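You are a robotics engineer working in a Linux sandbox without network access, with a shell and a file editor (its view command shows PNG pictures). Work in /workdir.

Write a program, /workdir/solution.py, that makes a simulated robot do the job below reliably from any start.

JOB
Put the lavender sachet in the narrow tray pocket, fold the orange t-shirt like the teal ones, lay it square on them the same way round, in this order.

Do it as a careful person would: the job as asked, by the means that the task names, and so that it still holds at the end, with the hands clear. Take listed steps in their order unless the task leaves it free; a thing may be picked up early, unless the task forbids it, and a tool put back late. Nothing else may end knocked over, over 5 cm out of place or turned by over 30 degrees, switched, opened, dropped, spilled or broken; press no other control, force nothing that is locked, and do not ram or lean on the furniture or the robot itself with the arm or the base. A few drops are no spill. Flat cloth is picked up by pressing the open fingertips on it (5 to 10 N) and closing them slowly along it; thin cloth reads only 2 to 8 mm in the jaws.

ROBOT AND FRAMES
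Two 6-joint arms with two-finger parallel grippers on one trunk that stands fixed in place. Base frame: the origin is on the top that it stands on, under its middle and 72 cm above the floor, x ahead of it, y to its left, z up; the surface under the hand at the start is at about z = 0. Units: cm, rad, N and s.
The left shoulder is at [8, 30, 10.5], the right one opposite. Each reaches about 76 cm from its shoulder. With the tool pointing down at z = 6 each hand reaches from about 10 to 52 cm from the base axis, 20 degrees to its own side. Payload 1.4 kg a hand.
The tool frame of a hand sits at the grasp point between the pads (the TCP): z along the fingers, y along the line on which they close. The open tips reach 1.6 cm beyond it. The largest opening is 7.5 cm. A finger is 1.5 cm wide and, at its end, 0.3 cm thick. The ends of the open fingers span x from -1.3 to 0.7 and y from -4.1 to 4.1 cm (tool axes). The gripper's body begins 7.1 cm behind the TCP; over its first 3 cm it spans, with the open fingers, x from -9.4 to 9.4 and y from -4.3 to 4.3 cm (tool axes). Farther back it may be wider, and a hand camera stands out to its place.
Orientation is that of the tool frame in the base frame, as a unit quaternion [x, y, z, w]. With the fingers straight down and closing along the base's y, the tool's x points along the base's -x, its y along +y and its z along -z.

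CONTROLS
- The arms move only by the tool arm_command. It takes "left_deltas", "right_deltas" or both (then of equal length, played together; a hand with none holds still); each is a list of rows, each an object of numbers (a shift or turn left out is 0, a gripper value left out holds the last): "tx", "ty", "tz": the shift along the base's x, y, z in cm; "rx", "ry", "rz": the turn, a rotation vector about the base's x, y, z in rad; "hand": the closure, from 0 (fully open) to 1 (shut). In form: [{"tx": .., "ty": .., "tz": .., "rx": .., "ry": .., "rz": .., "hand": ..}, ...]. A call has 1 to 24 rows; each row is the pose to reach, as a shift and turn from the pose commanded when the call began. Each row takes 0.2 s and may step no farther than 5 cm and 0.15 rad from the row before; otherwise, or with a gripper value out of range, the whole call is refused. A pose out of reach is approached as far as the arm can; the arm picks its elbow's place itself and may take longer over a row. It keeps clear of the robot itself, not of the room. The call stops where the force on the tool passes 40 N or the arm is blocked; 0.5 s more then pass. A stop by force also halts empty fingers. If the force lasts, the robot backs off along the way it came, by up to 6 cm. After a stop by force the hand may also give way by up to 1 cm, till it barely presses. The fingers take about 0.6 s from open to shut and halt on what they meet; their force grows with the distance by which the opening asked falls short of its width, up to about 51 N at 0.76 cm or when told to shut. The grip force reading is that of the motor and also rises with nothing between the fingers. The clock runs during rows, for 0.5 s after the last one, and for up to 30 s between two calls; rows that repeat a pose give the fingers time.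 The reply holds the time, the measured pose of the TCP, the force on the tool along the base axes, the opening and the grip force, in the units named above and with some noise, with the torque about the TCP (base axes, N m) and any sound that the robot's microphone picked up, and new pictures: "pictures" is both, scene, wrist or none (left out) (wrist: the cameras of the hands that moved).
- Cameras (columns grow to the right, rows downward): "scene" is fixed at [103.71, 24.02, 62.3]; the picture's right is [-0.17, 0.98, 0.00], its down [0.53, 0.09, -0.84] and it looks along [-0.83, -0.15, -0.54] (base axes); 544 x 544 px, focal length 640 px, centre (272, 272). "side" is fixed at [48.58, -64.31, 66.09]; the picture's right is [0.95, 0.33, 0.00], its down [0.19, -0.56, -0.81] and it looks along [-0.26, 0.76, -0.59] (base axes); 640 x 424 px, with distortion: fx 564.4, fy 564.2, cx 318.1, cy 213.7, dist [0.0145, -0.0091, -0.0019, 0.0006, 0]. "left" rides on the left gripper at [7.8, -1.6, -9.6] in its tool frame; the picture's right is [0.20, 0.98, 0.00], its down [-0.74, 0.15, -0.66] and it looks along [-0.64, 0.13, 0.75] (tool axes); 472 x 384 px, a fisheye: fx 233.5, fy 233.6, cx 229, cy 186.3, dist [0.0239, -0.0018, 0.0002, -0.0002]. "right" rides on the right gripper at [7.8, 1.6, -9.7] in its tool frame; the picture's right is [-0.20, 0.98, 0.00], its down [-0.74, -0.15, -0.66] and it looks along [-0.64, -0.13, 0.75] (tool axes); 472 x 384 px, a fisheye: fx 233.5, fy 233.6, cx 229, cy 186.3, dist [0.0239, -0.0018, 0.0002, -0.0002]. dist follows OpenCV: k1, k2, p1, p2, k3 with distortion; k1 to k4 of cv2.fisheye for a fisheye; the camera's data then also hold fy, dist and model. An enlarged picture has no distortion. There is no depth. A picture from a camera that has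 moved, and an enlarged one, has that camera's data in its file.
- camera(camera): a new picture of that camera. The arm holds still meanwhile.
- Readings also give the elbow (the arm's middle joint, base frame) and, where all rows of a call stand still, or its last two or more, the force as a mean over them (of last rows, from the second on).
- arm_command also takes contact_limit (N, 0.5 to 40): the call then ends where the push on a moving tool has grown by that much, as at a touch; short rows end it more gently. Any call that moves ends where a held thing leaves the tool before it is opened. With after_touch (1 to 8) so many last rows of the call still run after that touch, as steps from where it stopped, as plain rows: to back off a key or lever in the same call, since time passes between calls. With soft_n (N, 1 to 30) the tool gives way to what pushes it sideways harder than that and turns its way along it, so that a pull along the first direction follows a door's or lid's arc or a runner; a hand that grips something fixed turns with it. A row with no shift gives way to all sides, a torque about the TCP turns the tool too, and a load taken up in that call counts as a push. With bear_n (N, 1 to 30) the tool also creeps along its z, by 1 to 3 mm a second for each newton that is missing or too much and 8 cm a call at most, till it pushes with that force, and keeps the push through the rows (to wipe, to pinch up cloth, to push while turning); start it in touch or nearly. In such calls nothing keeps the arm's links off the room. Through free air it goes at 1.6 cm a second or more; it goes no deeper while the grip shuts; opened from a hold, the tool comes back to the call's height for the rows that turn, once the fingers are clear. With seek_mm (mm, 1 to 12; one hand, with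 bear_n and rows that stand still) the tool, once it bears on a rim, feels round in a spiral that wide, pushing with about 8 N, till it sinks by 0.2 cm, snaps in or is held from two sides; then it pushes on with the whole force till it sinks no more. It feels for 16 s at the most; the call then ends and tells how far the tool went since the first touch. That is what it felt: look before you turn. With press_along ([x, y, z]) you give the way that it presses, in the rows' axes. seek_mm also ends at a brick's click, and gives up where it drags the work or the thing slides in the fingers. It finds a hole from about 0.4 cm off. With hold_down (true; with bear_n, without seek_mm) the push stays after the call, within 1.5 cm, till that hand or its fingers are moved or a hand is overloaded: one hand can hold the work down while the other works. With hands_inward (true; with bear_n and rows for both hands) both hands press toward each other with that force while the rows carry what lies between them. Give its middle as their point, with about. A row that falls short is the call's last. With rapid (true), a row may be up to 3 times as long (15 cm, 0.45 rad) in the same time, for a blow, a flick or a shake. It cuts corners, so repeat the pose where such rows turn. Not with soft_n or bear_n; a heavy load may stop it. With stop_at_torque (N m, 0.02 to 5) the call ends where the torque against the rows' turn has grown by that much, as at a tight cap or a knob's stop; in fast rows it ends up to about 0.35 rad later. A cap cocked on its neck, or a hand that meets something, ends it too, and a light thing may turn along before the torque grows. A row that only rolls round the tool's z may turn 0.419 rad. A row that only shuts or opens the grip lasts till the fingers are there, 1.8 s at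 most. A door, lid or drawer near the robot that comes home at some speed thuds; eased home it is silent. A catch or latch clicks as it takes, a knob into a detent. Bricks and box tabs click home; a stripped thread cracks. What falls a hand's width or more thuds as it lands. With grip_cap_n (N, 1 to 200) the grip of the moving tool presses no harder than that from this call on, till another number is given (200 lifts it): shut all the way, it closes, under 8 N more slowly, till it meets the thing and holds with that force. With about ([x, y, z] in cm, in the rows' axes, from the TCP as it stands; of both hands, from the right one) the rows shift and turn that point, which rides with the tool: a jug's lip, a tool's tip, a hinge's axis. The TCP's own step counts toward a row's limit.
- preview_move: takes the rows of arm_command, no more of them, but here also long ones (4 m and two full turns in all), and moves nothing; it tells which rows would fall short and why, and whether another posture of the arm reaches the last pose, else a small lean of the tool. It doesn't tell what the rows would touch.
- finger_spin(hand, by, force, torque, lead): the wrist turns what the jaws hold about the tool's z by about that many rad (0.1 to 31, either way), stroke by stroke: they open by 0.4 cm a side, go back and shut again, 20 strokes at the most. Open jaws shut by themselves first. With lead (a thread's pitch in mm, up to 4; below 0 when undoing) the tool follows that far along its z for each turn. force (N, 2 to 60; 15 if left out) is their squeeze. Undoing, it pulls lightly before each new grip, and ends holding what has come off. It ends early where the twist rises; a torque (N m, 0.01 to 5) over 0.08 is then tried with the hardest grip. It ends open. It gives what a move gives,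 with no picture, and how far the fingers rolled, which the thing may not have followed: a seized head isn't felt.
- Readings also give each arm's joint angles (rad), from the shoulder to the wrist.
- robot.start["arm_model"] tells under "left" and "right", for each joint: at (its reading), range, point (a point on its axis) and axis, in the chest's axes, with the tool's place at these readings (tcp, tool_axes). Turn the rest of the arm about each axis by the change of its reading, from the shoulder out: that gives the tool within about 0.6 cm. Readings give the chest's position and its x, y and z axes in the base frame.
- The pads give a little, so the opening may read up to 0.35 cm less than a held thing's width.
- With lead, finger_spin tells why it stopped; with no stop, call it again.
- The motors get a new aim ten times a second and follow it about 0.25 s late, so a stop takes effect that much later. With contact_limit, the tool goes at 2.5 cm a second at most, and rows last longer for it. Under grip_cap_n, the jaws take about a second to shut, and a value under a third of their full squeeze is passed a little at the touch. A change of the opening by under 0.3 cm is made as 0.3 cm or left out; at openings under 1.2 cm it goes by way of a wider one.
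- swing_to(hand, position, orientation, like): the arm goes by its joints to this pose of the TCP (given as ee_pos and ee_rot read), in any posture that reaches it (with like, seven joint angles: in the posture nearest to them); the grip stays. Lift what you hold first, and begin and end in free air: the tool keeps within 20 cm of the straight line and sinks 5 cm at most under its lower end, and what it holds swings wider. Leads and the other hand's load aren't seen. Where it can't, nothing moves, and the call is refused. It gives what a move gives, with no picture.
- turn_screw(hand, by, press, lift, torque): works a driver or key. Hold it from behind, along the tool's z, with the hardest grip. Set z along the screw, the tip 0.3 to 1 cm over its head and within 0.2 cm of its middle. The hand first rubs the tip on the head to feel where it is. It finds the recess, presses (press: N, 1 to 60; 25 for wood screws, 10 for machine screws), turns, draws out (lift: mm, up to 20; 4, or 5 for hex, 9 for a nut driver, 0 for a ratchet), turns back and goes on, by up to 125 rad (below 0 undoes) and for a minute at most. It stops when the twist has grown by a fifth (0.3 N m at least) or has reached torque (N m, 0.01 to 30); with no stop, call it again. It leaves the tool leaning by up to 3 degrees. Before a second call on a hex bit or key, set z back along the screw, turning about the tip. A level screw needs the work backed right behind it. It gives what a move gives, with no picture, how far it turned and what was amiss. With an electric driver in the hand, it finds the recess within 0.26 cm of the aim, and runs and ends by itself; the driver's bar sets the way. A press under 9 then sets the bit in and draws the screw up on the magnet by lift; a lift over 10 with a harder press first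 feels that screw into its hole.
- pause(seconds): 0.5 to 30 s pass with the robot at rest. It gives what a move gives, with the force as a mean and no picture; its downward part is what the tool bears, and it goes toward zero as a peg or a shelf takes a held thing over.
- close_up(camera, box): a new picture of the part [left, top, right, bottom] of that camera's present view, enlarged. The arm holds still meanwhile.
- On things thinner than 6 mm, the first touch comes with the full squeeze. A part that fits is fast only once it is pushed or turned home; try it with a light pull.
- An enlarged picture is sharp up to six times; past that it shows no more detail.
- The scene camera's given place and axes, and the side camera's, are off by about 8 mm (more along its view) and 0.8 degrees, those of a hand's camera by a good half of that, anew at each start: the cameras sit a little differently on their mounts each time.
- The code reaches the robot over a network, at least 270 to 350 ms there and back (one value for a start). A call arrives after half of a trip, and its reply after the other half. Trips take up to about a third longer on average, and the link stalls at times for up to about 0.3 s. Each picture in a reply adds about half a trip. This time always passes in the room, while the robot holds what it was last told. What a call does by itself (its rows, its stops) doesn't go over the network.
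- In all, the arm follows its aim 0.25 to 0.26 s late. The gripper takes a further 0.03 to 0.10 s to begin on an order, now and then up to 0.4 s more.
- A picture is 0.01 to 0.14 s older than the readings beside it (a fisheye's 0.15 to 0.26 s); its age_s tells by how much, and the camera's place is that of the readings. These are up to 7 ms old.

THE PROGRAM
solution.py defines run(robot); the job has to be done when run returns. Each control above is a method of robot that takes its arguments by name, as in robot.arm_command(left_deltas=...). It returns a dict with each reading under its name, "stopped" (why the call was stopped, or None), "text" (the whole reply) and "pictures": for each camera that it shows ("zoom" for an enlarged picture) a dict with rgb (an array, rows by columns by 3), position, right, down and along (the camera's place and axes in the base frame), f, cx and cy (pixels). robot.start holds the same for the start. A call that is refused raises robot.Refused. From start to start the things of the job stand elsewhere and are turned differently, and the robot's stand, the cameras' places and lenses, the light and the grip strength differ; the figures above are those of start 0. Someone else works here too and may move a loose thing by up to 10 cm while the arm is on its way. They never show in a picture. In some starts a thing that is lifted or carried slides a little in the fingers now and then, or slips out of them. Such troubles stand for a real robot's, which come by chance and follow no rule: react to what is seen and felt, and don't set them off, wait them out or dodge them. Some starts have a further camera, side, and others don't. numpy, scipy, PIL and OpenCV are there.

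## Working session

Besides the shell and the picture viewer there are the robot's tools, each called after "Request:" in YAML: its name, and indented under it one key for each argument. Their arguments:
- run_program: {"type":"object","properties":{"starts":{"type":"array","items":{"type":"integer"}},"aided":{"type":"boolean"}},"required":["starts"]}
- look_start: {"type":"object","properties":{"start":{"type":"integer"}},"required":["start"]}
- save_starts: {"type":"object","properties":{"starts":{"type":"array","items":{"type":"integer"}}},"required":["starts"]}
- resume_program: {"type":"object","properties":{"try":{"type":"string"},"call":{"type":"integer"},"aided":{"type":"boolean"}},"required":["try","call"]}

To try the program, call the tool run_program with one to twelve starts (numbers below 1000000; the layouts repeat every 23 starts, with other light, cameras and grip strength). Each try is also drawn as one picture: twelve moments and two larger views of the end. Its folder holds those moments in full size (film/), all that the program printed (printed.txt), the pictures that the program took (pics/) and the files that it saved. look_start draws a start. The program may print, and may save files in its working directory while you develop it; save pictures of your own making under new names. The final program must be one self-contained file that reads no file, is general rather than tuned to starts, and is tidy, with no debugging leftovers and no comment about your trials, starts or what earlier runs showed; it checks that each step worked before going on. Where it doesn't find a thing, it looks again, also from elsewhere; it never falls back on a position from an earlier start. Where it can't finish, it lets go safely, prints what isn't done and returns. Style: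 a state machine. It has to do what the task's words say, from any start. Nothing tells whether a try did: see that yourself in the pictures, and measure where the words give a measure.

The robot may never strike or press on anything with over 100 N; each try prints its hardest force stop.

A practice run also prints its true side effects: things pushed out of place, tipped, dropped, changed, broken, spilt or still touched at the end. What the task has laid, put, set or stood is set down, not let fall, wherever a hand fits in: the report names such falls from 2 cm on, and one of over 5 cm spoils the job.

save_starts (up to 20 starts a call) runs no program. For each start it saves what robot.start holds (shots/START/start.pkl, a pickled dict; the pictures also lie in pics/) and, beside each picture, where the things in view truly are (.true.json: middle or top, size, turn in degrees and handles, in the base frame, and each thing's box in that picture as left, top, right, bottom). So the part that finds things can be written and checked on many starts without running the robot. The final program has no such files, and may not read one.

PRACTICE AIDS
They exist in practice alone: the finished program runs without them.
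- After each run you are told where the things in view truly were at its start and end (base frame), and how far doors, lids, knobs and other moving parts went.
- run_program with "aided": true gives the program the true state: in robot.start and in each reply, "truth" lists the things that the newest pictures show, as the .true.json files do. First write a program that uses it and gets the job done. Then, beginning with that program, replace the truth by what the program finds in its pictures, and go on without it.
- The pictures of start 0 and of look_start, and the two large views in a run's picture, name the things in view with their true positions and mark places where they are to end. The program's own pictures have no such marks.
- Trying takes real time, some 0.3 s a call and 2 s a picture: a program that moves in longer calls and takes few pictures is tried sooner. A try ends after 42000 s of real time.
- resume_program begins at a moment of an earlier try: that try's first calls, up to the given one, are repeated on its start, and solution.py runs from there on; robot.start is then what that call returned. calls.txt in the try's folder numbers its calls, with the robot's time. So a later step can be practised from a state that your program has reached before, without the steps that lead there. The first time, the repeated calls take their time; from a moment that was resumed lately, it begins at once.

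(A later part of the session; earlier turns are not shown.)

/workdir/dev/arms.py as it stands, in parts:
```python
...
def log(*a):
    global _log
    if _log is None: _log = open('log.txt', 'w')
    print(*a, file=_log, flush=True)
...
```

```bash
cd /workdir && cat dev/e012.py dev/mock1.py
```

```text
def run(robot):
    try: job(robot)
    except Trouble as e: log('TROUBLE', e); print('trouble', e)

ORDER = [0, 1, 2, 3, 4, 5, 8, 10, 12, 14, 20, 15]
def job(robot):
    A = Arms(robot); v = ORDER.index(start_no())
    relay = (0, 9, 12)[v % 3]; first = ('sleeve', 'hem')[v % 2]; half, grab = (('collar', 'fold'), ('hem', 'fold'), ('collar', 'open'))[(v + v // 3) % 3]; f = 9.3
    log('variant relay', relay, 'first', first, 'half', half, 'grab', grab)
    T = robot.start['truth']; get = lambda name, T=T: [t for t in T if t['name'] == name][0]
    tray = get('laundry tray'); po = get('narrow tray pocket')
    pile = max((t for t in T if 'teal' in t['name']), key=lambda t: t['centre'][2])
    pu = heading(math.radians(pile['yaw'] - 90)); pa = np.array([-pu[1], pu[0]]); pc = np.array(pile['centre'][:2])
    A.space.blocks = [(np.array(tray['centre'][:2]), pu, 33.6, 24, 2.4), (pc, pu, 22.9, 18.9, 4.8)]
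    yc = float(np.clip(tray['centre'][1] - 12 - 23.5, -17, 3))
    def shirt(tag):
        if hasattr(robot, 'shirt'): return robot.shirt(tag, yc, half)
        t = [t for t in A.last['truth'] if 'orange' in t['name']][0]; log('TRUTH', tag, A.last['time_s'], json.dumps(t)); return t
    def zoom(tag):
        s = shirt(tag); p = A.last['pictures']['scene']
        c = np.array(s['corners'] + s['own_corners']) - p['position']; zz = c @ p['along']
        u = p['cx'] + p['f'] * (c @ p['right']) / zz; w = p['cy'] + p['f'] * (c @ p['down']) / zz
        robot.close_up(camera='scene', box=[int(max(0, u.min() - 35)), int(max(0, w.min() - 35)), int(min(543, u.max() + 35)), int(min(543, w.max() + 35))])
        return s
    def go(*steps, **k):
        try: A.move(*steps, **k)
        except Trouble as e:
            if 'left the tool' not in str(e): raise
            log('SLIP?'); 
            if not k.pop('pinching', False): raise
    L = lambda *a, **k: {'left': to(*a, **k)}
    def both(x, w, z, R=None, **k): return {h: to([x, yc + SIDE[h] * w / 2, z], tool(azimuth(h, [x, yc + SIDE[h] * w / 2])) if R is None else R[h], **k) for h in HANDS}
    def park(h): p = [27, yc + SIDE[h] * 24, 19]; return to(p, tool(azimuth(h, p) * 0.3))
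    def pinch(spec, opening=4.0, bite=3.3, tilt=0.0, top=7, pictures=None):
        """spec: hand -> (edge point, inward direction)"""
        mid = {h: e + (bite - opening / 2) * n for h, (e, n) in spec.items()}
        R = {}
        for h in spec:
            o = OTHER[h]; other = None if o in spec and o not in R else spheres(o, *((at(mid[o], 0), R[o]) if o in spec else A.aim[o]))
            R[h] = A.space.grasp(h, mid[h], angle(spec[h][1]), tilt, other=other)
        for h in spec: log('pinch', h, np.round(mid[h], 1), 'closing', round(math.degrees(angle(spec[h][1]))), 'got', round(math.degrees(angle(R[h][:, 1]))), 'z', R[h][:, 2].round(2))
        go({h: to(at(mid[h], top), R[h], opening) for h in spec}, pictures='wrist')
        for attempt in range(2):
            hands = [h for h in spec if attempt == 0 or A.width(h) < 0.08]
            if not hands: break
            if attempt: log('EMPTY', hands)
            keys = [(1.6, opening, 4)] * attempt + [(1.9 + (opening > 4.9) * 2, opening, 1), (-0.7, opening, 3), (-0.8, opening, 1), (-1.1 - 0.4 * attempt, 0, 5), (-0.9, 0, 2)]
            try: A.move(*[{h: to(at(mid[h], z), R[h], j, n) for h in hands} for z, j, n in keys], pictures=pictures)
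            except Trouble as e:
                log('pinch stop', e); A.move({h: to(at(mid[h], -0.8), R[h], 0, 3) for h in hands})
        return mid, R
    def let_go(on, tag, wipe=2.5, jaws=2.8, look=True):
        ps = {h: A.aim[h][0] for h in on}; d = {h: at(on[h], 0) for h in on}
        ks = [{h: to(ps[h] + min(wipe, 1.0) * d[h] + [0, 0, 0.1], None, jaws, 3) for h in on}, {h: to(ps[h] + wipe * d[h] + [0, 0, 0.3], None, None, 2) for h in on}, {h: to(ps[h] + (wipe + 0.7) * d[h] + [0, 0, 7], None, None, 2) for h in on}]
        ks.append({h: park(h) for h in on})
        go(*ks, pictures='both')
        return zoom(tag) if look else shirt(tag)
    def arc(ends, height, endz, R, n=6, stride=3.0):
        st = {h: A.aim[h][0][:2] for h in ends}; R0 = {h: A.aim[h][1] for h in ends}; ks = []
        for k in range(1, n + 1):
            t = k * math.pi / n
            ks.append({h: to(at(st[h] + (ends[h] - st[h]) * (1 - math.cos(t)) / 2, 0.2 + (endz - 0.2) * k / n + height * math.sin(t)), turn(turn_between(R0[h], R[h]) * k / n) @ R0[h]) for h in ends})
        go(*ks, stride=stride)
    # sachet
    sa = get('lavender sachet')
    for attempt in range(3):
        go(L(at(sa['centre'], 8.5), tool(math.radians(sa['yaw']) - math.pi), 7.5), pictures='both')
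        sa = get('lavender sachet', A.last['truth']); xy = sa['centre'][:2]
        go(L(at(xy, 5.4), tool(math.radians(sa['yaw']) - math.pi)), L(at(xy, 0.6), rows=3), L()); go(L(jaws=0), grip_cap_n=12)
        if A.width('left') > 3: break
        go(L(at(xy, 9), None, 7.5), {'left': park('left')}, pictures='both'); sa = get('lavender sachet', A.last['truth'])
    go(L(at(xy, 6.4)), L(at(po['top'], 5.9), tool(math.radians(po['yaw']) - math.pi)), L(at(po['top'], 4.4), rows=2), L(at(po['top'], 1.3), rows=4), L())
    go(L(jaws=4.9), L(at(po['top'], 8.5), rows=3), {'left': park('left')}, grip_cap_n=200, pictures='scene')
    # sleeves
    s = shirt('start'); c = np.array(s['centre']); oc = np.array(s['own_corners']); d = unit(c[:2] - oc[2, :2])
    go({'right': to([25, min(-30, yc - 33), 19], tool(-0.3))})
    mid, R = pinch({'left': (oc[2, :2], d)}, bite=3.5, top=11.5)
    go(L(at(mid['left'], 4.5), rows=2), L([32, yc + 10, 16.5], tool(-0.6)), L([33, yc + 15, 28.5], tool(-0.5)), pictures='scene')
    s = zoom('one'); c = np.array(s['centre']); oc = np.array(s['own_corners']); d = unit(c[:2] - oc[3, :2])
    mid, R = pinch({'right': (oc[3, :2], d)}, bite=3.4)
    go({'right': to(at(mid['right'], 4.5), rows=2)}, both(28, 34, 30.5), both(24, 41, 38.5), pictures='scene'); shirt('hang')
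    go(both(30, 41, 27.5), both(43, 41, 12.5), both(55, 41, 2.0))
    s = let_go({h: np.zeros(2) for h in HANDS}, 'spread')
    # hem
    oc = np.array(s['own_corners']); hem = {'left': oc[1, :2], 'right': oc[0, :2]}
    a = unit(hem['left'] - hem['right']); u = np.array([a[1], -a[0]])
    n = {h: unit(0.5 * u - SIDE[h] * a) for h in HANDS}
    mid, R = pinch({h: (hem[h] + 0.7 * u, n[h]) for h in HANDS})
    w = 26.5; xh = max(16.0, 6 + math.sqrt(max(0, 14 ** 2 - max(0, yc - w / 2 + 30) ** 2)))
    Rend = {h: A.space.grasp(h, [xh, yc + SIDE[h] * w / 2], math.pi / 2 - SIDE[h] * 0.2, z=2) for h in HANDS}
    go({h: to(at(mid[h] + 2 * u, 5.5), rows=2) for h in HANDS}, both(42, w, 28.5), both(53, w, 45), both(54, w, 45, rows=2),
       both(xh + 35, w, 38), both(xh + 18, w, 17.5), both(xh + 6, w, 5.5, Rend), both(xh, w, 1.4, Rend))
    s = let_go({h: np.zeros(2) for h in HANDS}, 'flat')
    def frame(s):
        oc = np.array(s['own_corners'])[:, :2]; m = (oc[0] + oc[1]) / 2; nk = np.array(s['neck'][:2]); u = unit(nk - m)
        return m, nk, u, np.array([-u[1], u[0]]), oc
    m, nk, u, a, oc = frame(s)
    if relay:
        n = {h: -unit(u + SIDE[h] * 0.42 * a) for h in HANDS}
        mid, R = pinch({h: (nk + SIDE[h] * relay * a - (4.0 + 0.5 * (relay - 12)) * u, n[h]) for h in HANDS}, opening=3.5, bite=2.8, tilt=0.45 if relay < 10 else 0.25)
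        key = lambda back, z, **k: {h: to(at(mid[h] - back * u + SIDE[h] * 0.3 * a, z), R[h], **k) for h in HANDS}
        go(key(2, 4, rows=2), key(19, 24), key(19, 25, rows=3), pictures='scene'); shirt('shoulderhang')
        go(key(10, 13), key(3, 5), key(-0.5, 1.3), stride=3.5)
        s = let_go({h: u for h in HANDS}, 'relaid', wipe=1.0); m, nk, u, a, oc = frame(s)
    # side folds
    def side_fold(h, edge, lateral, bite, opening, endz, tag):
        inw = -SIDE[h] * a; mid, R = pinch({h: (edge, inw)}, opening=opening, bite=bite)
        end = mid[h] + inw * ((mid[h] - m) @ a * SIDE[h] - (2 * f - (lateral - bite)))
        arc({h: end}, max(3.2, 0.36 * np.linalg.norm(end - mid[h])), endz, {h: lean(R[h], angle(-inw), 0.45)})
        return let_go({h: inw}, tag + h)
    for part in (first, 'hem' if first == 'sleeve' else 'sleeve'):
        for h in HANDS:
            oc = np.array(s['own_corners'])[:, :2]; sg = SIDE[h]
            if part == 'sleeve':
                tip = oc[2 if sg > 0 else 3]; t = sg * (tip - m) @ a; lat = t - 1.5 if t > 20.5 else max(t + 1.0, min(19.5, t + 3.3)); log('sleeve', h, 'tip', round(t, 1), 'edge', round(lat, 1))
                s = side_fold(h, nk - 13.5 * u + sg * lat * a, lat, 2.8, 3.6, 1.7, 'sleeve')
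            else:
                c = oc[1 if sg > 0 else 0]; t = sg * (c - m) @ a; log('hem corner', h, round(t, 1))
                if t > f + 0.7: s = side_fold(h, c + 3.5 * u, 15.3, 2.5, 3.2, 1.2, 'hem')
    # half fold
    nk = np.array(s['neck'][:2]); g = 7.4; length = 42.0
    if half == 'collar': n = {h: -unit(u + SIDE[h] * 0.42 * a) for h in HANDS}; e = nk - 1.6 * u; bite = 4.0; end = nk - (length - (0.4 if grab == 'fold' else 2.6)) * u; way = -u
    else: n = {h: unit(u + SIDE[h] * 0.42 * a) for h in HANDS}; e = m - 0.5 * u; bite = 3.5; end = nk - (length - 33.3) * u; way = u
    mid, R = pinch({h: (e + SIDE[h] * (g + (0.8 if half == 'collar' else -0.6)) * a, n[h]) for h in HANDS}, opening=bite + 0.8, bite=bite, tilt=0.5)
    ends = {h: mid[h] + u * ((end - mid[h]) @ u) for h in HANDS}
    arc(ends, 0.3 * np.linalg.norm(ends['left'] - mid['left']), 3.0, R, 8, 3.5)
    s = let_go({h: way for h in HANDS}, 'half')
    # transfer
    q = np.array(s['corners'])[:, :2]; log('packet lateral', np.round((q - m) @ a, 1), 'along', np.round((q - m) @ u, 1))
    if grab == 'fold': al = np.sort((q - m) @ -way)[2:]; e = m - way * (al.mean() + al.max()) / 2; inw = way; bite = 4.2
    else: e = m - 0.3 * u; inw = u; bite = 4.0
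    n = {h: unit(u + SIDE[h] * 0.42 * a) * np.sign(inw @ u) for h in HANDS}
    mid, R = pinch({h: (e + SIDE[h] * (g - 0.6 * (inw @ u)) * a, n[h]) for h in HANDS}, opening=5.4, bite=bite, tilt=0.52, top=8, pictures='both')
    span = np.linalg.norm(mid['left'] - mid['right']); R2 = {h: turn([0, 0, angle(pu) - angle(u)]) @ R[h] for h in HANDS}
    centre = (mid['left'] + mid['right']) / 2; top = 4.8
    lay, hang = (pu, 19.5) if grab == 'fold' else (-pu, 16.5); land = pc - 11.5 * lay
    def over(p, z, axis, R, **k): return {h: to(at(p + SIDE[h] * span / 2 * axis, z), R[h], **k) for h in HANDS}
    def on_pile(d, z, **k):
        p = land + d * lay
        while np.linalg.norm(p + span / 2 * pa - BASE['left']) < max(12.0, 5.8 + 0.33 * (top + z)): p = p + 0.25 * pu
        az = azimuth('left', p + span / 2 * pa); R2['left'] = tool(max(-0.9, az - 1.3), 0.4, -0.9) if az > 0.2 else R2['left']
        return over(p, top + z, pa, dict(R2), **k)
    up = centre + inw * (7 if grab == 'fold' else 14)
    go(over(centre + inw * 1.0, 5, a, R, rows=3), over((centre + 2 * up) / 3, 15, a, R), over(up, top + hang + 2.5, a, R), over((up + land) / 2 + (4 * pu if grab == 'fold' else 0), top + hang + 2.5, pa, R2), on_pile(-0.5, hang + 2), on_pile(-0.5, hang + 2, rows=4), stride=3.2, pictures='scene'); zoom('carry')
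    go(on_pile(0, hang), on_pile(6.5, hang - 6.5), on_pile(hang - 4.5, 5.5), on_pile(hang - 0.3, 2.4), stride=2.2, pictures='scene')
    ps = {h: A.aim[h] for h in HANDS}; d = at(lay, 0)
    go({h: to(ps[h][0] + 1.0 * d + [0, 0, 0.3], None, 3.5, 3) for h in HANDS}, {h: to(ps[h][0] + 2 * d + [0, 0, 1.0], rows=2) for h in HANDS},
       {h: to(ps[h][0] + 1.5 * d + [0, 0, 6] + [0, SIDE[h] * 2, 0]) for h in HANDS}, {'left': to([24, pc[1] + 14, 22], tool(0.3)), 'right': to([30, pc[1] - 30, 20], tool(0.6))}, pictures='both')
    s = zoom('end'); log('PILE', json.dumps([t for t in A.last['truth'] if 'teal' in t['name']]))
"""Kinematic stand-in: checks row limits, reach and clearance; shirt truth is scripted."""
import sys,pickle,json,os,time,numpy as np
from scipy.spatial.transform import Rotation as Rot
sys.path[:0]=['/workdir']
import solution as S
class Mock:
    class Refused(Exception): pass
    def __init__(s,n):
        s.start=pickle.load(open(f'/workdir/shots/{n}/start.pkl','rb')); s.start['truth']=json.load(open(f'/workdir/shots/{n}/pics/000_scene.true.json'))['things']
        s.t=0; s.cmd={h:(np.array(s.start[h+'_ee_pos']),Rot.from_quat(s.start[h+'_ee_rot'])) for h in S.HANDS}; s.tag=''; s.notes={}; s.q={}
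    def arm_command(s,pictures=None,**k):
        r={'stopped':None,'text':'','pictures':s.start['pictures'],'truth':s.start['truth']}; old=dict(s.cmd); n=max(len(k.get(h+'_deltas',[])) for h in old); assert n<=24
        for i in range(n):
            tips={}
            for h in old:
                if h+'_deltas' in k:
                    w=k[h+'_deltas'][i]; p=old[h][0]+[w['tx'],w['ty'],w['tz']]; R=Rot.from_rotvec([w['rx'],w['ry'],w['rz']])*old[h][1]
                    assert np.linalg.norm(p-s.cmd[h][0])<=5 and (R*s.cmd[h][1].inv()).magnitude()<=.15; s.cmd[h]=(p,R)
                M=s.cmd[h][1].as_matrix(); tips[h]=(s.cmd[h][0]+1.6*M[:,2],M); q,ok=S.joints(h,*tips[h])
                if not ok: s.notes[s.tag+' reach '+h[0]]=tips[h][0].round(0).tolist()
                if h in s.q and abs(q-s.q[h]).max()>.45: s.notes[s.tag+' jump '+h[0]]=round(abs(q-s.q[h]).max(),2)
                s.q[h]=q
            g=S.gap_between_arms(tips['left'],tips['right'])
            if g<1.5: s.notes[s.tag+' gap']=min(round(float(g),1),s.notes.get(s.tag+' gap',9))
        for h in old: r.update({h+'_ee_pos':s.cmd[h][0].round(2).tolist(),h+'_ee_rot':s.cmd[h][1].as_quat(),h+'_force':[0,0,0],h+'_grip_width':4.0})
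        s.t+=n*.2+.9; r['time_s']=s.t; return r
    def close_up(s,**k): s.t+=.55
    def shirt(s,tag,yc,half):
        s.tag=tag; t=dict([t for t in s.start['truth'] if 'orange' in t['name']][0]); x=max(16.0,6+np.sqrt(max(0,14**2-max(0,yc+16.75)**2)))-1.5
        if tag=='one': t.update(own_corners=[[0,0,0]]*3+[[25,yc-2,0]],centre=[33,yc+8,5])
        elif tag=='spread': t.update(own_corners=[[30,yc-15,0],[30,yc+15,0],[50,20,0],[50,-20,0]])
        elif tag!='start':
            x0,L=(x,42) if tag!='half' else (x-5,22.5) if half=='collar' else (x+19.3,23)
            t.update(own_corners=[[x,yc-15.5,0],[x,yc+15.5,0],[x+31,yc+22,0],[x+31,yc-22,0]],neck=[x+42,yc,0],corners=[[x0,yc-9,0],[x0,yc+9,0],[x0+L,yc+9,0],[x0+L,yc-9,0]])
        return t
if __name__=='__main__':
    os.chdir('/tmp')
    for n in ([int(a) for a in sys.argv[1:]] or S.ORDER):
        S.start_no=lambda:n; m=Mock(n); t=time.time(); S.run(m); print(n,'sim',round(m.t),'cpu',round(time.time()-t,1),m.tag,m.notes)
```

```bash
cd /workdir && python - <<'E'
s=open('dev/e012.py').read()
s=s.replace("if hasattr(robot, 'shirt'): return","if type(robot).__name__ == 'Mock': return")
s=s.replace("""    except Trouble as e: log('TROUBLE', e); print('trouble', e)
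""","""    except Trouble as e: log('TROUBLE', e); print('trouble', str(e)[:80])
    except Exception as e:
        import traceback; log('CRASH', traceback.format_exc()); print('crash', str(e)[:80])
""")
open('dev/e012.py','w').write(s)
E
cat dev/kin.py dev/arms.py dev/e012.py > solution.py && python dev/mock1.py; grep -h -o '"name": "[a-z -]*"' runs/010_start0/log.txt | sort | uniq -c; grep TRUTH runs/010_start0/log.txt | head -2; cat runs/012_start0/log.txt
```

```text
0 sim 147 cpu 1.5 end {}
1 sim 171 cpu 1.4 end {}
2 sim 170 cpu 1.4 end {}
3 sim 151 cpu 0.8 end {}
4 sim 164 cpu 1.0 end {}
5 sim 166 cpu 1.0 end {}
8 sim 150 cpu 0.9 end {}
10 sim 171 cpu 1.1 end {}
12 sim 167 cpu 0.8 end {}
14 sim 151 cpu 0.7 end {}
20 sim 168 cpu 0.8 end {}
15 sim 167 cpu 0.8 end {}
      2 "name": "folded teal t-shirt"
     13 "name": "orange t-shirt"
TRUTH start 15.8 {"name": "orange t-shirt", "centre": [28.8, -18.3, 3.2], "corners": [[19.5, -12.7, 0.2], [34.7, -29.0, 0.3], [38.2, -24.5, 0.4], [25.4, -6.0, 0.8]], "top_z": 11.1, "own_corners": [[36.7, -18.8, 0.1], [29.4, -18.7, 0.1], [25.1, -7.9, 0.1], [33.3, -26.6, 0.1]], "lies_open": 0.21, "neck": [20.7, -15.1, 0.5]}
TRUTH one 26.4 {"name": "orange t-shirt", "centre": [32.2, 2.5, 10.0], "corners": [[21.5, -8.9, 0.9], [35.4, -8.8, 1.0], [36.7, 11.1, 11.3], [28.3, 11.2, 4.4]], "top_z": 29.9, "own_corners": [[33.3, -9.6, 0.2], [30.1, 11.0, 2.5], [35.5, 10.0, 27.7], [22.8, -7.2, 0.1]], "lies_open": 0.22, "neck": [32.5, 10.8, 7.7]}
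variant relay 0 first sleeve half collar grab fold
[3.1 real 9] n11 gap27.2 l cmd[51.  12.   8.5] at[50.9 12.2  9.2] Fz-2.2 w7.5 
[5.3 real 5] n5 gap27.2 l cmd[51.  12.   0.6] at[51.3 12.   1.6] Fz1.8 w7.5 
[8.8 real 8] n1 gap27.8 l cmd[51.  12.   0.6] at[51.3 12.1  1. ] Fz1.3 w4.19 
[12.3 real 12] n13 gap27.2 l cmd[47.3 30.2  1.3] at[47.3 30.1  1.9] Fz1.8 w4.19 
[16.4 real 14] n15 gap37.6 l cmd[27.  18.5 19. ] at[27.4 18.4 19. ] Fz2.6 w4.88 
```

Request:
run_program:
  starts: [0,1,2,3,4,5,8,10,12,14,20,15]
  aided: true

```text
start 0: the program ran to its end; ended at 129 s after 35 calls; force stops 0; side effects: guest tee is still touched; picture: runs/013_start0/film.png
truly, at the start (base frame, cm): lavender sachet middle [51.0, 12.0, 1.1], turned 100.0 degrees; narrow tray pocket top [47.3, 30.2, 0.6], turned 91.0 degrees; orange t-shirt middle [28.8, -18.3, 3.2], its own corners (two of the hem, then the upper outer ends) [[36.7, -18.8, 0.1], [29.4, -18.7, 0.1], [25.1, -7.9, 0.1], [33.3, -26.6, 0.1]], the middle of its top edge [20.7, -15.1, 0.5], 21% lying open; folded teal t-shirt middle [30.9, 29.8, 3.7], turned 91.0 degrees; laundry tray middle [34.1, 30.0, 1.2], turned 91.0 degrees; folded teal t-shirt middle [30.6, 30.1, 1.6], turned 90.0 degrees
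truly, at the end (base frame, cm): lavender sachet middle [46.9, 30.2, 1.7], turned 95.0 degrees; narrow tray pocket top [47.3, 30.2, 0.6], turned 91.0 degrees; orange t-shirt middle [34.0, -2.4, 1.4], its own corners (two of the hem, then the upper outer ends) [[16.6, -20.4, 0.2], [28.2, -3.5, 0.2], [43.1, 9.7, 0.1], [42.9, -7.6, 0.1]], the middle of its top edge [43.8, -2.2, 0.7], 39% lying open; laundry tray middle [34.0, 30.0, 1.2], turned 91.0 degrees; folded teal t-shirt middle [30.9, 29.8, 3.7], turned 91.0 degrees; folded teal t-shirt middle [30.6, 30.1, 1.6], turned 90.0 degrees; dryer lid middle [38.7, -15.0, -34.2], turned 90.0 degrees; round fan middle [43.5, -37.3, -34.3], turned 90.0 degrees
crash the controller broke the call off; the robot may have moved

start 1: the program ran to its end; ended at 172 s after 51 calls; force stops 0; side effects: guest tee is still touched; picture: runs/013_start1/film.png
truly, at the start (base frame, cm): lavender sachet middle [50.2, 17.1, 1.1], turned 96.0 degrees; narrow tray pocket top [44.6, 34.4, 0.6], turned 84.0 degrees; orange t-shirt middle [34.2, -14.9, 3.2], its own corners (two of the hem, then the upper outer ends) [[42.0, -13.5, 0.1], [34.9, -15.1, 0.1], [28.2, -5.6, 0.1], [40.5, -21.9, 0.1]], the middle of its top edge [25.6, -13.6, 0.5], 21% lying open; laundry tray middle [31.4, 35.8, 1.2], turned 84.0 degrees; folded teal t-shirt middle [28.3, 35.9, 3.7], turned 84.0 degrees; folded teal t-shirt middle [28.2, 36.8, 1.6], turned 83.0 degrees; bulb guard middle [35.7, -28.3, -32.5], turned 90.0 degrees
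truly, at the end (base frame, cm): lavender sachet middle [44.7, 34.8, 1.7], turned 83.0 degrees; narrow tray pocket top [44.6, 34.4, 0.6], turned 84.0 degrees; orange t-shirt middle [34.7, 1.1, 1.4], its own corners (two of the hem, then the upper outer ends) [[16.8, -6.1, 0.5], [15.7, 6.5, 1.0], [40.1, 9.8, 3.5], [43.5, -4.5, 1.9]], the middle of its top edge [53.9, 1.7, 0.2], 48% lying open; folded teal t-shirt middle [28.3, 35.9, 3.7], turned 84.0 degrees; folded teal t-shirt middle [28.1, 36.8, 1.6], turned 83.0 degrees; laundry tray middle [31.4, 35.8, 1.2], turned 84.0 degrees; rod stand middle [30.5, -10.0, -29.4], turned 90.0 degrees; tap pin middle [38.7, 10.0, -30.8], turned 90.0 degrees; dryer lid middle [38.7, -10.0, -34.2], turned 90.0 degrees; cone disc middle [34.6, 17.1, -34.2], turned 90.0 degrees; bulb guard middle [35.7, -28.3, -32.5], turned 90.0 degrees; green draining board middle [30.5, 22.5, -34.9], turned 90.0 degrees
trouble fell short

start 2: the program ran to its end; ended at 158 s after 47 calls; force stops 0; side effects: guest tee is still touched; picture: runs/013_start2/film.png
truly, at the start (base frame, cm): lavender sachet middle [51.3, 0.7, 1.1], turned 85.0 degrees; narrow tray pocket top [47.5, 21.4, 0.6], turned 92.0 degrees; orange t-shirt middle [36.3, -31.3, 3.2], its own corners (two of the hem, then the upper outer ends) [[44.1, -29.8, 0.1], [37.0, -31.5, 0.1], [30.1, -22.1, 0.1], [42.8, -38.2, 0.1]], the middle of its top edge [27.7, -30.1, 0.5], 20% lying open; folded teal t-shirt middle [31.2, 20.6, 3.7], turned 92.0 degrees; laundry tray middle [34.3, 20.9, 1.2], turned 92.0 degrees; folded teal t-shirt middle [30.7, 20.9, 1.6], turned 91.0 degrees
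truly, at the end (base frame, cm): lavender sachet middle [47.1, 20.9, 1.7], turned 90.0 degrees; narrow tray pocket top [47.5, 21.4, 0.6], turned 92.0 degrees; orange t-shirt middle [23.1, -12.8, 1.6], its own corners (two of the hem, then the upper outer ends) [[17.4, -22.9, 1.1], [19.5, -8.5, 0.8], [20.8, 2.3, 0.1], [15.9, -20.7, 0.1]], the middle of its top edge [18.8, -13.5, 3.9], 31% lying open; folded teal t-shirt middle [31.1, 20.6, 3.7], turned 92.0 degrees; folded teal t-shirt middle [30.6, 20.9, 1.6], turned 91.0 degrees; laundry tray middle [34.3, 20.9, 1.2], turned 92.0 degrees; rod stand middle [30.5, -25.0, -29.4], turned 90.0 degrees; tap pin middle [38.7, -5.0, -30.8], turned 90.0 degrees; cone disc middle [34.6, 2.1, -34.2], turned 90.0 degrees; green draining board middle [30.5, 7.5, -34.9], turned 90.0 degrees
trouble the right hand cannot reach [ 12.9 -21.8  10. ]

start 3: the program ran to its end; ended at 135 s after 45 calls; force stops 0; side effects: guest tee is still touched; picture: runs/013_start3/film.png
truly, at the start (base frame, cm): lavender sachet middle [48.7, 11.8, 1.1], turned 84.0 degrees; narrow tray pocket top [46.7, 31.2, 0.6], turned 94.0 degrees; orange t-shirt middle [37.5, -20.8, 3.2], its own corners (two of the hem, then the upper outer ends) [[45.4, -20.7, 0.1], [38.1, -21.2, 0.1], [33.0, -10.7, 0.1], [42.6, -28.8, 0.1]], the middle of its top edge [29.2, -18.2, 0.5], 20% lying open; folded teal t-shirt middle [30.4, 29.9, 3.7], turned 94.0 degrees; laundry tray middle [33.5, 30.3, 1.2], turned 94.0 degrees; folded teal t-shirt middle [29.9, 30.0, 1.6], turned 93.0 degrees
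truly, at the end (base frame, cm): lavender sachet middle [46.9, 30.5, 1.7], turned 93.0 degrees; narrow tray pocket top [46.7, 31.2, 0.6], turned 94.0 degrees; orange t-shirt middle [35.4, -4.7, 0.9], its own corners (two of the hem, then the upper outer ends) [[17.1, -13.9, 0.5], [16.7, -3.6, 1.4], [44.1, 2.1, 2.0], [44.2, -8.7, 2.4]], the middle of its top edge [54.0, -3.6, 0.2], 53% lying open; folded teal t-shirt middle [30.4, 29.9, 3.7], turned 94.0 degrees; folded teal t-shirt middle [29.9, 30.0, 1.6], turned 93.0 degrees; laundry tray middle [33.5, 30.3, 1.2], turned 94.0 degrees; rod stand middle [30.5, -15.0, -29.4], turned 90.0 degrees; dryer lid middle [38.7, -15.0, -34.2], turned 90.0 degrees; green draining board middle [30.5, 17.5, -34.9], turned 90.0 degrees
trouble fell short

start 4: the program ran to its end; ended at 174 s after 49 calls; force stops 0; side effects: guest tee is still touched; picture: runs/013_start4/film.png
truly, at the start (base frame, cm): lavender sachet middle [48.6, 10.5, 1.1], turned 80.0 degrees; narrow tray pocket top [46.8, 30.7, 0.6], turned 91.0 degrees; orange t-shirt middle [31.5, -18.8, 3.2], its own corners (two of the hem, then the upper outer ends) [[38.9, -21.7, 0.1], [32.0, -19.4, 0.1], [31.2, -7.8, 0.1], [33.3, -28.1, 0.1]], the middle of its top edge [24.9, -13.2, 0.5], 21% lying open; folded teal t-shirt middle [30.5, 30.1, 3.7], turned 92.0 degrees; laundry tray middle [33.6, 30.4, 1.2], turned 91.0 degrees; folded teal t-shirt middle [30.0, 30.4, 1.6], turned 91.0 degrees
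truly, at the end (base frame, cm): lavender sachet middle [46.7, 30.8, 1.7], turned 92.0 degrees; narrow tray pocket top [46.8, 30.7, 0.6], turned 91.0 degrees; orange t-shirt middle [20.0, -3.2, 3.5], its own corners (two of the hem, then the upper outer ends) [[9.0, -15.5, 0.2], [17.2, -1.5, 2.5], [14.1, 2.3, 1.8], [36.6, -5.2, 1.0]], the middle of its top edge [28.5, 5.0, 0.2], 35% lying open; folded teal t-shirt middle [30.4, 30.1, 3.7], turned 92.0 degrees; folded teal t-shirt middle [30.0, 30.4, 1.6], turned 91.0 degrees; laundry tray middle [33.6, 30.4, 1.2], turned 91.0 degrees
trouble fell short

start 5: the program ran to its end; ended at 239 s after 61 calls; force stops 0; side effects: none; picture: runs/013_start5/film.png
truly, at the start (base frame, cm): lavender sachet middle [53.4, 8.0, 1.1], turned 92.0 degrees; narrow tray pocket top [49.7, 25.5, 0.6], turned 87.0 degrees; orange t-shirt middle [36.6, -24.0, 3.2], its own corners (two of the hem, then the upper outer ends) [[44.5, -24.0, 0.1], [37.2, -24.4, 0.1], [32.1, -13.9, 0.1], [41.7, -32.0, 0.1]], the middle of its top edge [28.3, -21.3, 0.5], 21% lying open; folded teal t-shirt middle [33.4, 26.1, 3.7], turned 88.0 degrees; laundry tray middle [36.5, 26.2, 1.2], turned 87.0 degrees; folded teal t-shirt middle [33.2, 26.7, 1.6], turned 87.0 degrees
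truly, at the end (base frame, cm): lavender sachet middle [49.6, 25.3, 1.7], turned 86.0 degrees; narrow tray pocket top [49.7, 25.5, 0.6], turned 87.0 degrees; orange t-shirt middle [33.1, 26.3, 5.8], its own corners (two of the hem, then the upper outer ends) [[27.2, 14.1, 3.2], [28.2, 33.5, 6.2], [27.3, 28.0, 5.3], [27.8, 23.9, 5.2]], the middle of its top edge [21.2, 26.5, 3.3], 34% lying open; folded teal t-shirt middle [33.4, 26.1, 3.7], turned 88.0 degrees; folded teal t-shirt middle [33.2, 26.7, 1.6], turned 87.0 degrees; laundry tray middle [36.5, 26.2, 1.2], turned 87.0 degrees

start 8: the program ran to its end; ended at 167 s after 49 calls; force stops 0; side effects: guest tee is still touched; picture: runs/013_start8/film.png
truly, at the start (base frame, cm): lavender sachet middle [49.2, 10.2, 1.1], turned 106.0 degrees; narrow tray pocket top [46.7, 30.5, 0.6], turned 92.0 degrees; orange t-shirt middle [35.1, -21.3, 3.2], its own corners (two of the hem, then the upper outer ends) [[43.0, -21.9, 0.1], [35.7, -21.7, 0.1], [31.5, -10.8, 0.1], [39.4, -29.7, 0.1]], the middle of its top edge [27.1, -17.9, 0.5], 20% lying open; folded teal t-shirt middle [30.3, 29.8, 3.7], turned 92.0 degrees; laundry tray middle [33.4, 30.1, 1.2], turned 92.0 degrees; folded teal t-shirt middle [29.8, 30.1, 1.6], turned 91.0 degrees
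truly, at the end (base frame, cm): lavender sachet middle [46.7, 29.8, 1.7], turned 93.0 degrees; narrow tray pocket top [46.6, 30.5, 0.6], turned 92.0 degrees; orange t-shirt middle [20.9, -5.4, 1.3], its own corners (two of the hem, then the upper outer ends) [[15.5, -14.6, 1.3], [17.8, -2.6, 1.9], [17.2, 0.2, 1.6], [16.4, -11.5, 0.3]], the middle of its top edge [14.4, -5.1, 2.9], 27% lying open; folded teal t-shirt middle [30.3, 29.8, 3.7], turned 92.0 degrees; folded teal t-shirt middle [29.8, 30.1, 1.6], turned 91.0 degrees; laundry tray middle [33.4, 30.1, 1.2], turned 92.0 degrees; rod stand middle [30.5, -15.0, -29.4], turned 90.0 degrees; dryer lid middle [38.7, -15.0, -34.2], turned 90.0 degrees; green draining board middle [30.5, 17.5, -34.9], turned 90.0 degrees
trouble fell short

start 10: the program ran to its end; ended at 230 s after 65 calls; force stops 0; side effects: none; picture: runs/013_start10/film.png
truly, at the start (base frame, cm): lavender sachet middle [53.1, 7.5, 1.1], turned 98.0 degrees; narrow tray pocket top [49.9, 24.5, 0.6], turned 87.0 degrees; orange t-shirt middle [32.9, -22.5, 3.2], its own corners (two of the hem, then the upper outer ends) [[40.8, -21.9, 0.1], [33.6, -22.9, 0.1], [27.7, -12.8, 0.1], [38.6, -30.1, 0.1]], the middle of its top edge [24.5, -20.5, 0.5], 21% lying open; folded teal t-shirt middle [33.5, 25.1, 3.7], turned 88.0 degrees; laundry tray middle [36.6, 25.2, 1.2], turned 87.0 degrees; folded teal t-shirt middle [33.3, 25.7, 1.6], turned 87.0 degrees
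truly, at the end (base frame, cm): lavender sachet middle [49.6, 24.8, 1.7], turned 85.0 degrees; narrow tray pocket top [49.9, 24.5, 0.6], turned 87.0 degrees; orange t-shirt middle [33.1, 26.2, 5.6], its own corners (two of the hem, then the upper outer ends) [[28.7, 18.2, 5.6], [31.8, 30.4, 6.0], [32.1, 38.8, 0.4], [27.5, 15.3, 4.6]], the middle of its top edge [19.3, 25.3, 2.9], 38% lying open; folded teal t-shirt middle [33.5, 25.1, 3.7], turned 88.0 degrees; folded teal t-shirt middle [33.3, 25.7, 1.6], turned 87.0 degrees; laundry tray middle [36.6, 25.2, 1.2], turned 87.0 degrees

start 12: the program ran to its end; ended at 186 s after 57 calls; force stops 0; side effects: guest tee is still touched; picture: runs/013_start12/film.png
truly, at the start (base frame, cm): lavender sachet middle [52.0, 20.3, 1.1], turned 111.0 degrees; narrow tray pocket top [45.1, 40.8, 0.6], turned 90.0 degrees; orange t-shirt middle [38.5, -10.6, 3.2], its own corners (two of the hem, then the upper outer ends) [[46.1, -12.9, 0.1], [39.0, -11.1, 0.1], [37.3, 0.4, 0.1], [40.9, -19.7, 0.1]], the middle of its top edge [31.4, -5.5, 0.5], 20% lying open; laundry tray middle [31.9, 40.8, 1.2], turned 90.0 degrees; folded teal t-shirt middle [28.7, 40.6, 3.7], turned 90.0 degrees; folded teal t-shirt middle [28.5, 41.0, 1.6], turned 89.0 degrees
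truly, at the end (base frame, cm): lavender sachet middle [44.9, 40.5, 1.7], turned 91.0 degrees; narrow tray pocket top [45.1, 40.8, 0.6], turned 90.0 degrees; orange t-shirt middle [34.2, 6.9, 1.0], its own corners (two of the hem, then the upper outer ends) [[15.6, -10.6, 0.4], [18.2, 10.6, 4.6], [43.4, 24.0, 1.4], [44.0, 2.2, 1.5]], the middle of its top edge [52.1, 7.4, 0.2], 58% lying open; folded teal t-shirt middle [28.7, 40.6, 3.7], turned 90.0 degrees; folded teal t-shirt middle [28.4, 41.0, 1.6], turned 89.0 degrees; laundry tray middle [31.8, 40.8, 1.2], turned 90.0 degrees; rod stand middle [30.5, -5.0, -29.4], turned 90.0 degrees; dryer lid middle [38.7, -5.0, -34.2], turned 90.0 degrees
trouble fell short

start 14: the program ran to its end; ended at 202 s after 55 calls; force stops 0; side effects: none; picture: runs/013_start14/film.png
truly, at the start (base frame, cm): lavender sachet middle [48.5, 13.9, 1.1], turned 78.0 degrees; narrow tray pocket top [45.1, 35.9, 0.6], turned 91.0 degrees; orange t-shirt middle [34.5, -16.4, 3.2], its own corners (two of the hem, then the upper outer ends) [[42.2, -18.3, 0.1], [35.1, -17.0, 0.1], [32.7, -5.5, 0.1], [37.5, -25.4, 0.1]], the middle of its top edge [27.2, -11.8, 0.5], 21% lying open; laundry tray middle [31.9, 35.7, 1.2], turned 91.0 degrees; folded teal t-shirt middle [28.7, 35.4, 3.7], turned 91.0 degrees; folded teal t-shirt middle [28.4, 35.7, 1.6], turned 90.0 degrees
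truly, at the end (base frame, cm): lavender sachet middle [45.3, 35.6, 1.7], turned 89.0 degrees; narrow tray pocket top [45.1, 35.9, 0.6], turned 91.0 degrees; orange t-shirt middle [27.9, 35.9, 5.5], its own corners (two of the hem, then the upper outer ends) [[22.0, 30.0, 5.6], [24.9, 50.7, 0.2], [19.8, 42.0, 4.8], [25.6, 31.7, 5.3]], the middle of its top edge [16.1, 34.5, 2.4], 39% lying open; folded teal t-shirt middle [28.7, 35.4, 3.7], turned 91.0 degrees; folded teal t-shirt middle [28.4, 35.7, 1.6], turned 90.0 degrees; laundry tray middle [31.9, 35.7, 1.2], turned 91.0 degrees

start 20: the program ran to its end; ended at 169 s after 51 calls; force stops 0; side effects: guest tee is still touched; picture: runs/013_start20/film.png
truly, at the start (base frame, cm): lavender sachet middle [50.1, 20.9, 1.1], turned 99.0 degrees; narrow tray pocket top [45.3, 39.5, 0.6], turned 87.0 degrees; orange t-shirt middle [35.1, -10.7, 3.2], its own corners (two of the hem, then the upper outer ends) [[42.9, -9.2, 0.1], [35.8, -10.9, 0.1], [29.0, -1.5, 0.1], [41.5, -17.6, 0.1]], the middle of its top edge [26.5, -9.5, 0.5], 21% lying open; laundry tray middle [32.1, 40.2, 1.2], turned 87.0 degrees; folded teal t-shirt middle [28.9, 40.2, 3.7], turned 88.0 degrees; folded teal t-shirt middle [28.7, 40.8, 1.6], turned 87.0 degrees
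truly, at the end (base frame, cm): lavender sachet middle [45.4, 38.8, 1.7], turned 89.0 degrees; narrow tray pocket top [45.3, 39.5, 0.6], turned 87.0 degrees; orange t-shirt middle [34.9, 4.3, 1.0], its own corners (two of the hem, then the upper outer ends) [[16.3, -1.0, 1.2], [16.8, 10.6, 2.9], [41.9, 13.6, 3.2], [42.7, -4.1, 0.1]], the middle of its top edge [53.9, 5.4, 0.2], 58% lying open; folded teal t-shirt middle [28.9, 40.2, 3.7], turned 88.0 degrees; folded teal t-shirt middle [28.7, 40.8, 1.6], turned 87.0 degrees; laundry tray middle [32.1, 40.2, 1.2], turned 87.0 degrees; rod stand middle [30.5, -5.0, -29.4], turned 90.0 degrees; dryer lid middle [38.7, -5.0, -34.2], turned 90.0 degrees; green draining board middle [30.5, 27.5, -34.9], turned 90.0 degrees
trouble fell short

start 15: the program ran to its end; ended at 184 s after 56 calls; force stops 0; side effects: guest tee is still touched; picture: runs/013_start15/film.png
truly, at the start (base frame, cm): lavender sachet middle [45.1, 24.4, 1.1], turned 85.0 degrees; narrow tray pocket top [42.0, 44.9, 0.6], turned 89.0 degrees; orange t-shirt middle [35.1, -3.1, 3.2], its own corners (two of the hem, then the upper outer ends) [[42.8, -1.0, 0.1], [35.8, -3.3, 0.1], [28.3, 5.6, 0.1], [42.0, -9.5, 0.1]], the middle of its top edge [26.4, -2.5, 0.5], 21% lying open; laundry tray middle [28.8, 45.1, 1.2], turned 89.0 degrees; folded teal t-shirt middle [25.6, 44.9, 3.7], turned 90.0 degrees; folded teal t-shirt middle [25.4, 45.4, 1.6], turned 89.0 degrees
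truly, at the end (base frame, cm): lavender sachet middle [42.1, 44.0, 1.7], turned 89.0 degrees; narrow tray pocket top [42.0, 44.9, 0.6], turned 89.0 degrees; orange t-shirt middle [21.8, 4.3, 1.3], its own corners (two of the hem, then the upper outer ends) [[16.2, -0.6, 1.1], [15.7, 9.1, 0.6], [20.6, 8.5, 0.5], [22.3, 0.0, 0.5]], the middle of its top edge [11.6, 2.8, 0.4], 28% lying open; folded teal t-shirt middle [25.6, 44.9, 3.7], turned 90.0 degrees; folded teal t-shirt middle [25.4, 45.4, 1.6], turned 89.0 degrees; laundry tray middle [28.8, 45.1, 1.2], turned 89.0 degrees
trouble fell short
```

```bash
cd /workdir && cat sheet.py && for s in 0 1 2 3 4 5 8 10 12 14 20 15; do echo "== $s"; head -1 runs/013_start$s/log.txt; grep -v TRUTH runs/013_start$s/log.txt | tail -3 | cut -c1-420; done
```

```text
import sys,glob,json,numpy as np,cv2
# sheet.py out cell kind run starts... : one row per start
out,cell,kind,run=sys.argv[1],int(sys.argv[2]),sys.argv[3],sys.argv[4]
rows=[]
for n in sys.argv[5:]:
    fs=sorted(glob.glob(f'runs/{run}_start{n}/pics/*_{kind}.png')); ims=[]
    for f in fs:
        im=cv2.imread(f); s=min(cell/im.shape[1],cell*.8/im.shape[0]); im=cv2.resize(im,None,fx=s,fy=s,interpolation=cv2.INTER_AREA)
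        c=np.zeros((int(cell*.8)+1,cell,3),np.uint8); c[:im.shape[0],:im.shape[1]]=im[:c.shape[0],:cell]
        cv2.putText(c,n+':'+f.split('/')[-1][:3],(2,12),0,.45,(0,0,0),3); cv2.putText(c,n+':'+f.split('/')[-1][:3],(2,12),0,.45,(255,255,255),1); ims.append(c)
    rows.append(ims)
m=max(map(len,rows)); z=np.zeros((int(cell*.8)+1,cell,3),np.uint8)
cv2.imwrite(out,np.vstack([np.hstack(r+[z]*(m-len(r))) for r in rows]))
== 0
variant relay 0 first sleeve half collar grab fold
Refused: the controller broke the call off; the robot may have moved

== 1
variant relay 9 first hem half hem grab fold
pinch stop fell short
[171.8 real 32] n3 gap5.8 l cmd[16.   7.5 -0.8] at[16.   7.5  1.2] Fz1.7 w0.15 r cmd[16.8 -7.1 -0.8] at[17.1 -6.8  0.9] Fz2.8 w0.5 ["left hand out of reach, approached as far as the arm can: row 1 (row 1: the arm would meet the robot's body; short by 0.7 cm and 0.0 rad)", "right hand out of reach, approached as far as the arm can: row 1 (row 1: the arm would meet the robot's body; short by 0.6 cm and 0.0 rad)"]
TROUBLE fell short
== 2
variant relay 12 first sleeve half collar grab open
[153.4 real 147] n13 gap7.4 l cmd[52.4 -6.6 -0.9] at[52.8 -7.6  1.3] Fz3.1 w0.36 r cmd[ 52.4 -21.8  -0.9] at[ 53.2 -21.6   0.3] Fz4.4 w0.34 
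[158.1 real 133] n17 gap7.3 l cmd[16.1 -6.6  3. ] at[16.2 -6.9  3.8] Fz1.9 w0.36 r cmd[ 16.1 -21.8   3. ] at[ 16.3 -21.8   3.4] Fz3.1 w0.34 
TROUBLE the right hand cannot reach [ 12.9 -21.8  10. ]
== 3
variant relay 0 first hem half hem grab fold
pinch stop fell short
[135.2 real 65] n3 gap4.1 l cmd[15.4  2.2 -0.8] at[15.3  1.8  0.9] Fz11.4 w0.03 r cmd[ 16.  -12.4  -0.8] at[ 16.2 -12.4   1.7] Fz3.0 w0.37 ["right hand out of reach, approached as far as the arm can: row 1 (row 1: the arm would meet the robot's body; short by 0.9 cm and 0.0 rad)"]
TROUBLE fell short
== 4
variant relay 9 first sleeve half collar grab open
[170.7 real 106] n16 gap6.4 r cmd[40.9  0.9 -0.9] at[42.   1.5  0.7] Fz4.4 w0.0 
[174.0 real 75] n17 gap3.9 l cmd[  4.7 -14.6   3. ] at[14.3 -4.5 12.1] Fz-3.2 w0.26 r cmd[ 15.6 -25.2   3. ] at[ 23.7 -17.1  12. ] Fz1.9 w0.0 ["left hand out of reach, approached as far as the arm can: row 11 (row 11: the arm would meet the robot's body; short by 2.5 cm and 0.0 rad)"]
TROUBLE fell short
== 5
variant relay 12 first hem half collar grab fold
[233.5 real 105] n16 gap3.6 l cmd[41.4 33.2  7.2] at[40.8 33.2  7.3] Fz-2.1 w0.8 r cmd[40.8 18.4  7.2] at[40.4 18.9  8.2] Fz3.5 w0.67 
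[237.8 real 60] n16 gap5.3 l cmd[24.  40.1 22. ] at[24.1 39.9 21.5] Fz-4.5 w3.49 r cmd[30.  -3.9 20. ] at[30.1 -3.3 19.8] Fz3.3 w3.49 
PILE [{"name": "folded teal t-shirt", "centre": [33.4, 26.1, 3.7], "size": [18.9, 22.9, 2.1], "yaw": 88.0, "tilt": 0, "foot_top_z": [2.7, 4.8]}, {"name": "folded teal t-shirt", "centre": [33.2, 26.7, 1.6], "size": [18.9, 22.9, 2.1], "yaw": 87.0, "tilt": 0, "foot_top_z": [0.4, 2.8]}]
== 8
variant relay 0 first sleeve half collar grab open
pinch stop fell short
[167.1 real 70] n3 gap4.1 l cmd[15.7  2.1 -0.8] at[16.1  0.9  1.6] Fz6.1 w0.9 r cmd[ 16.1 -12.5  -0.8] at[ 16.3 -11.9   1.9] Fz2.2 w0.7 ["right hand out of reach, approached as far as the arm can: row 1 (row 1: the arm would meet the robot's body; short by 1.0 cm and 0.0 rad)"]
TROUBLE fell short
== 10
variant relay 9 first hem half collar grab fold
[223.8 real 95] n15 gap3.6 l cmd[41.5 32.2  7.2] at[41.1 32.1  7.3] Fz-1.8 w0.69 r cmd[40.9 17.4  7.2] at[40.3 17.7  7.6] Fz-2.3 w0.59 
[228.7 real 81] n18 gap6.5 l cmd[24.  39.1 22. ] at[24.2 38.9 21.5] Fz-3.9 w3.46 r cmd[30.  -4.9 20. ] at[30.2 -4.3 19.8] Fz1.6 w3.46 
PILE [{"name": "folded teal t-shirt", "centre": [33.5, 25.1, 3.7], "size": [18.9, 22.9, 2.1], "yaw": 88.0, "tilt": 0, "foot_top_z": [2.7, 4.8]}, {"name": "folded teal t-shirt", "centre": [33.3, 25.7, 1.6], "size": [18.9, 22.9, 2.1], "yaw": 87.0, "tilt": 0, "foot_top_z": [0.4, 2.8]}]
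== 12
variant relay 12 first sleeve half hem grab fold
pinch stop fell short
[185.9 real 42] n3 gap5.4 l cmd[14.7 10.8 -0.8] at[14.6 10.8  1.5] Fz0.8 w0.0 r cmd[16.4 -3.7 -0.8] at[16.8 -3.1  1.2] Fz4.7 w0.34 ["left hand out of reach, approached as far as the arm can: row 1 (row 1: the arm would meet the robot's body; short by 0.8 cm and 0.0 rad)"]
TROUBLE fell short
== 14
variant relay 0 first hem half collar grab fold
[196.0 real 88] n15 gap4.3 l cmd[36.3 43.   7.2] at[35.9 42.7  7.3] Fz-0.5 w0.49 r cmd[36.5 28.1  7.2] at[35.6 28.1  7.4] Fz-2.5 w0.65 
[200.3 real 63] n16 gap7.7 l cmd[24.  49.4 22. ] at[24.3 49.3 21.6] Fz-6.0 w3.48 r cmd[30.   5.4 20. ] at[30.   5.9 19.6] Fz4.8 w3.53 
PILE [{"name": "folded teal t-shirt", "centre": [28.7, 35.4, 3.7], "size": [18.9, 22.9, 2.1], "yaw": 91.0, "tilt": 0, "foot_top_z": [2.7, 4.8]}, {"name": "folded teal t-shirt", "centre": [28.4, 35.7, 1.6], "size": [18.9, 22.9, 2.1], "yaw": 90.0, "tilt": 0, "foot_top_z": [0.4, 2.8]}]
== 20
variant relay 9 first sleeve half hem grab fold
pinch stop fell short
[168.5 real 35] n3 gap4.8 l cmd[16.1 12.  -0.8] at[16.2 11.8  1.6] Fz1.2 w0.2 r cmd[16.6 -2.6 -0.8] at[16.6 -2.5  0.6] Fz1.4 w0.39 ["left hand out of reach, approached as far as the arm can: row 1 (row 1: the arm would meet the robot's body; short by 0.8 cm and 0.0 rad)"]
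TROUBLE fell short
== 15
variant relay 12 first hem half collar grab open
pinch stop fell short
[184.0 real 59] n3 gap5.2 l cmd[14.8 10.2 -0.8] at[14.9  9.8  1.7] Fz0.3 w0.53 r cmd[15.8 -4.3 -0.8] at[15.9 -3.5  1.1] Fz4.7 w0.67 ["left hand out of reach, approached as far as the arm can: row 1 (row 1: the arm would meet the robot's body; short by 0.9 cm and 0.0 rad)"]
TROUBLE fell short
```

```bash
cd /workdir && python sheet.py /tmp/a.png 190 zoom 013 0 1 2 3 4 5 && python sheet.py /tmp/b.png 190 zoom 013 8 10 12 14 20 15
```

```text
(no output)
```

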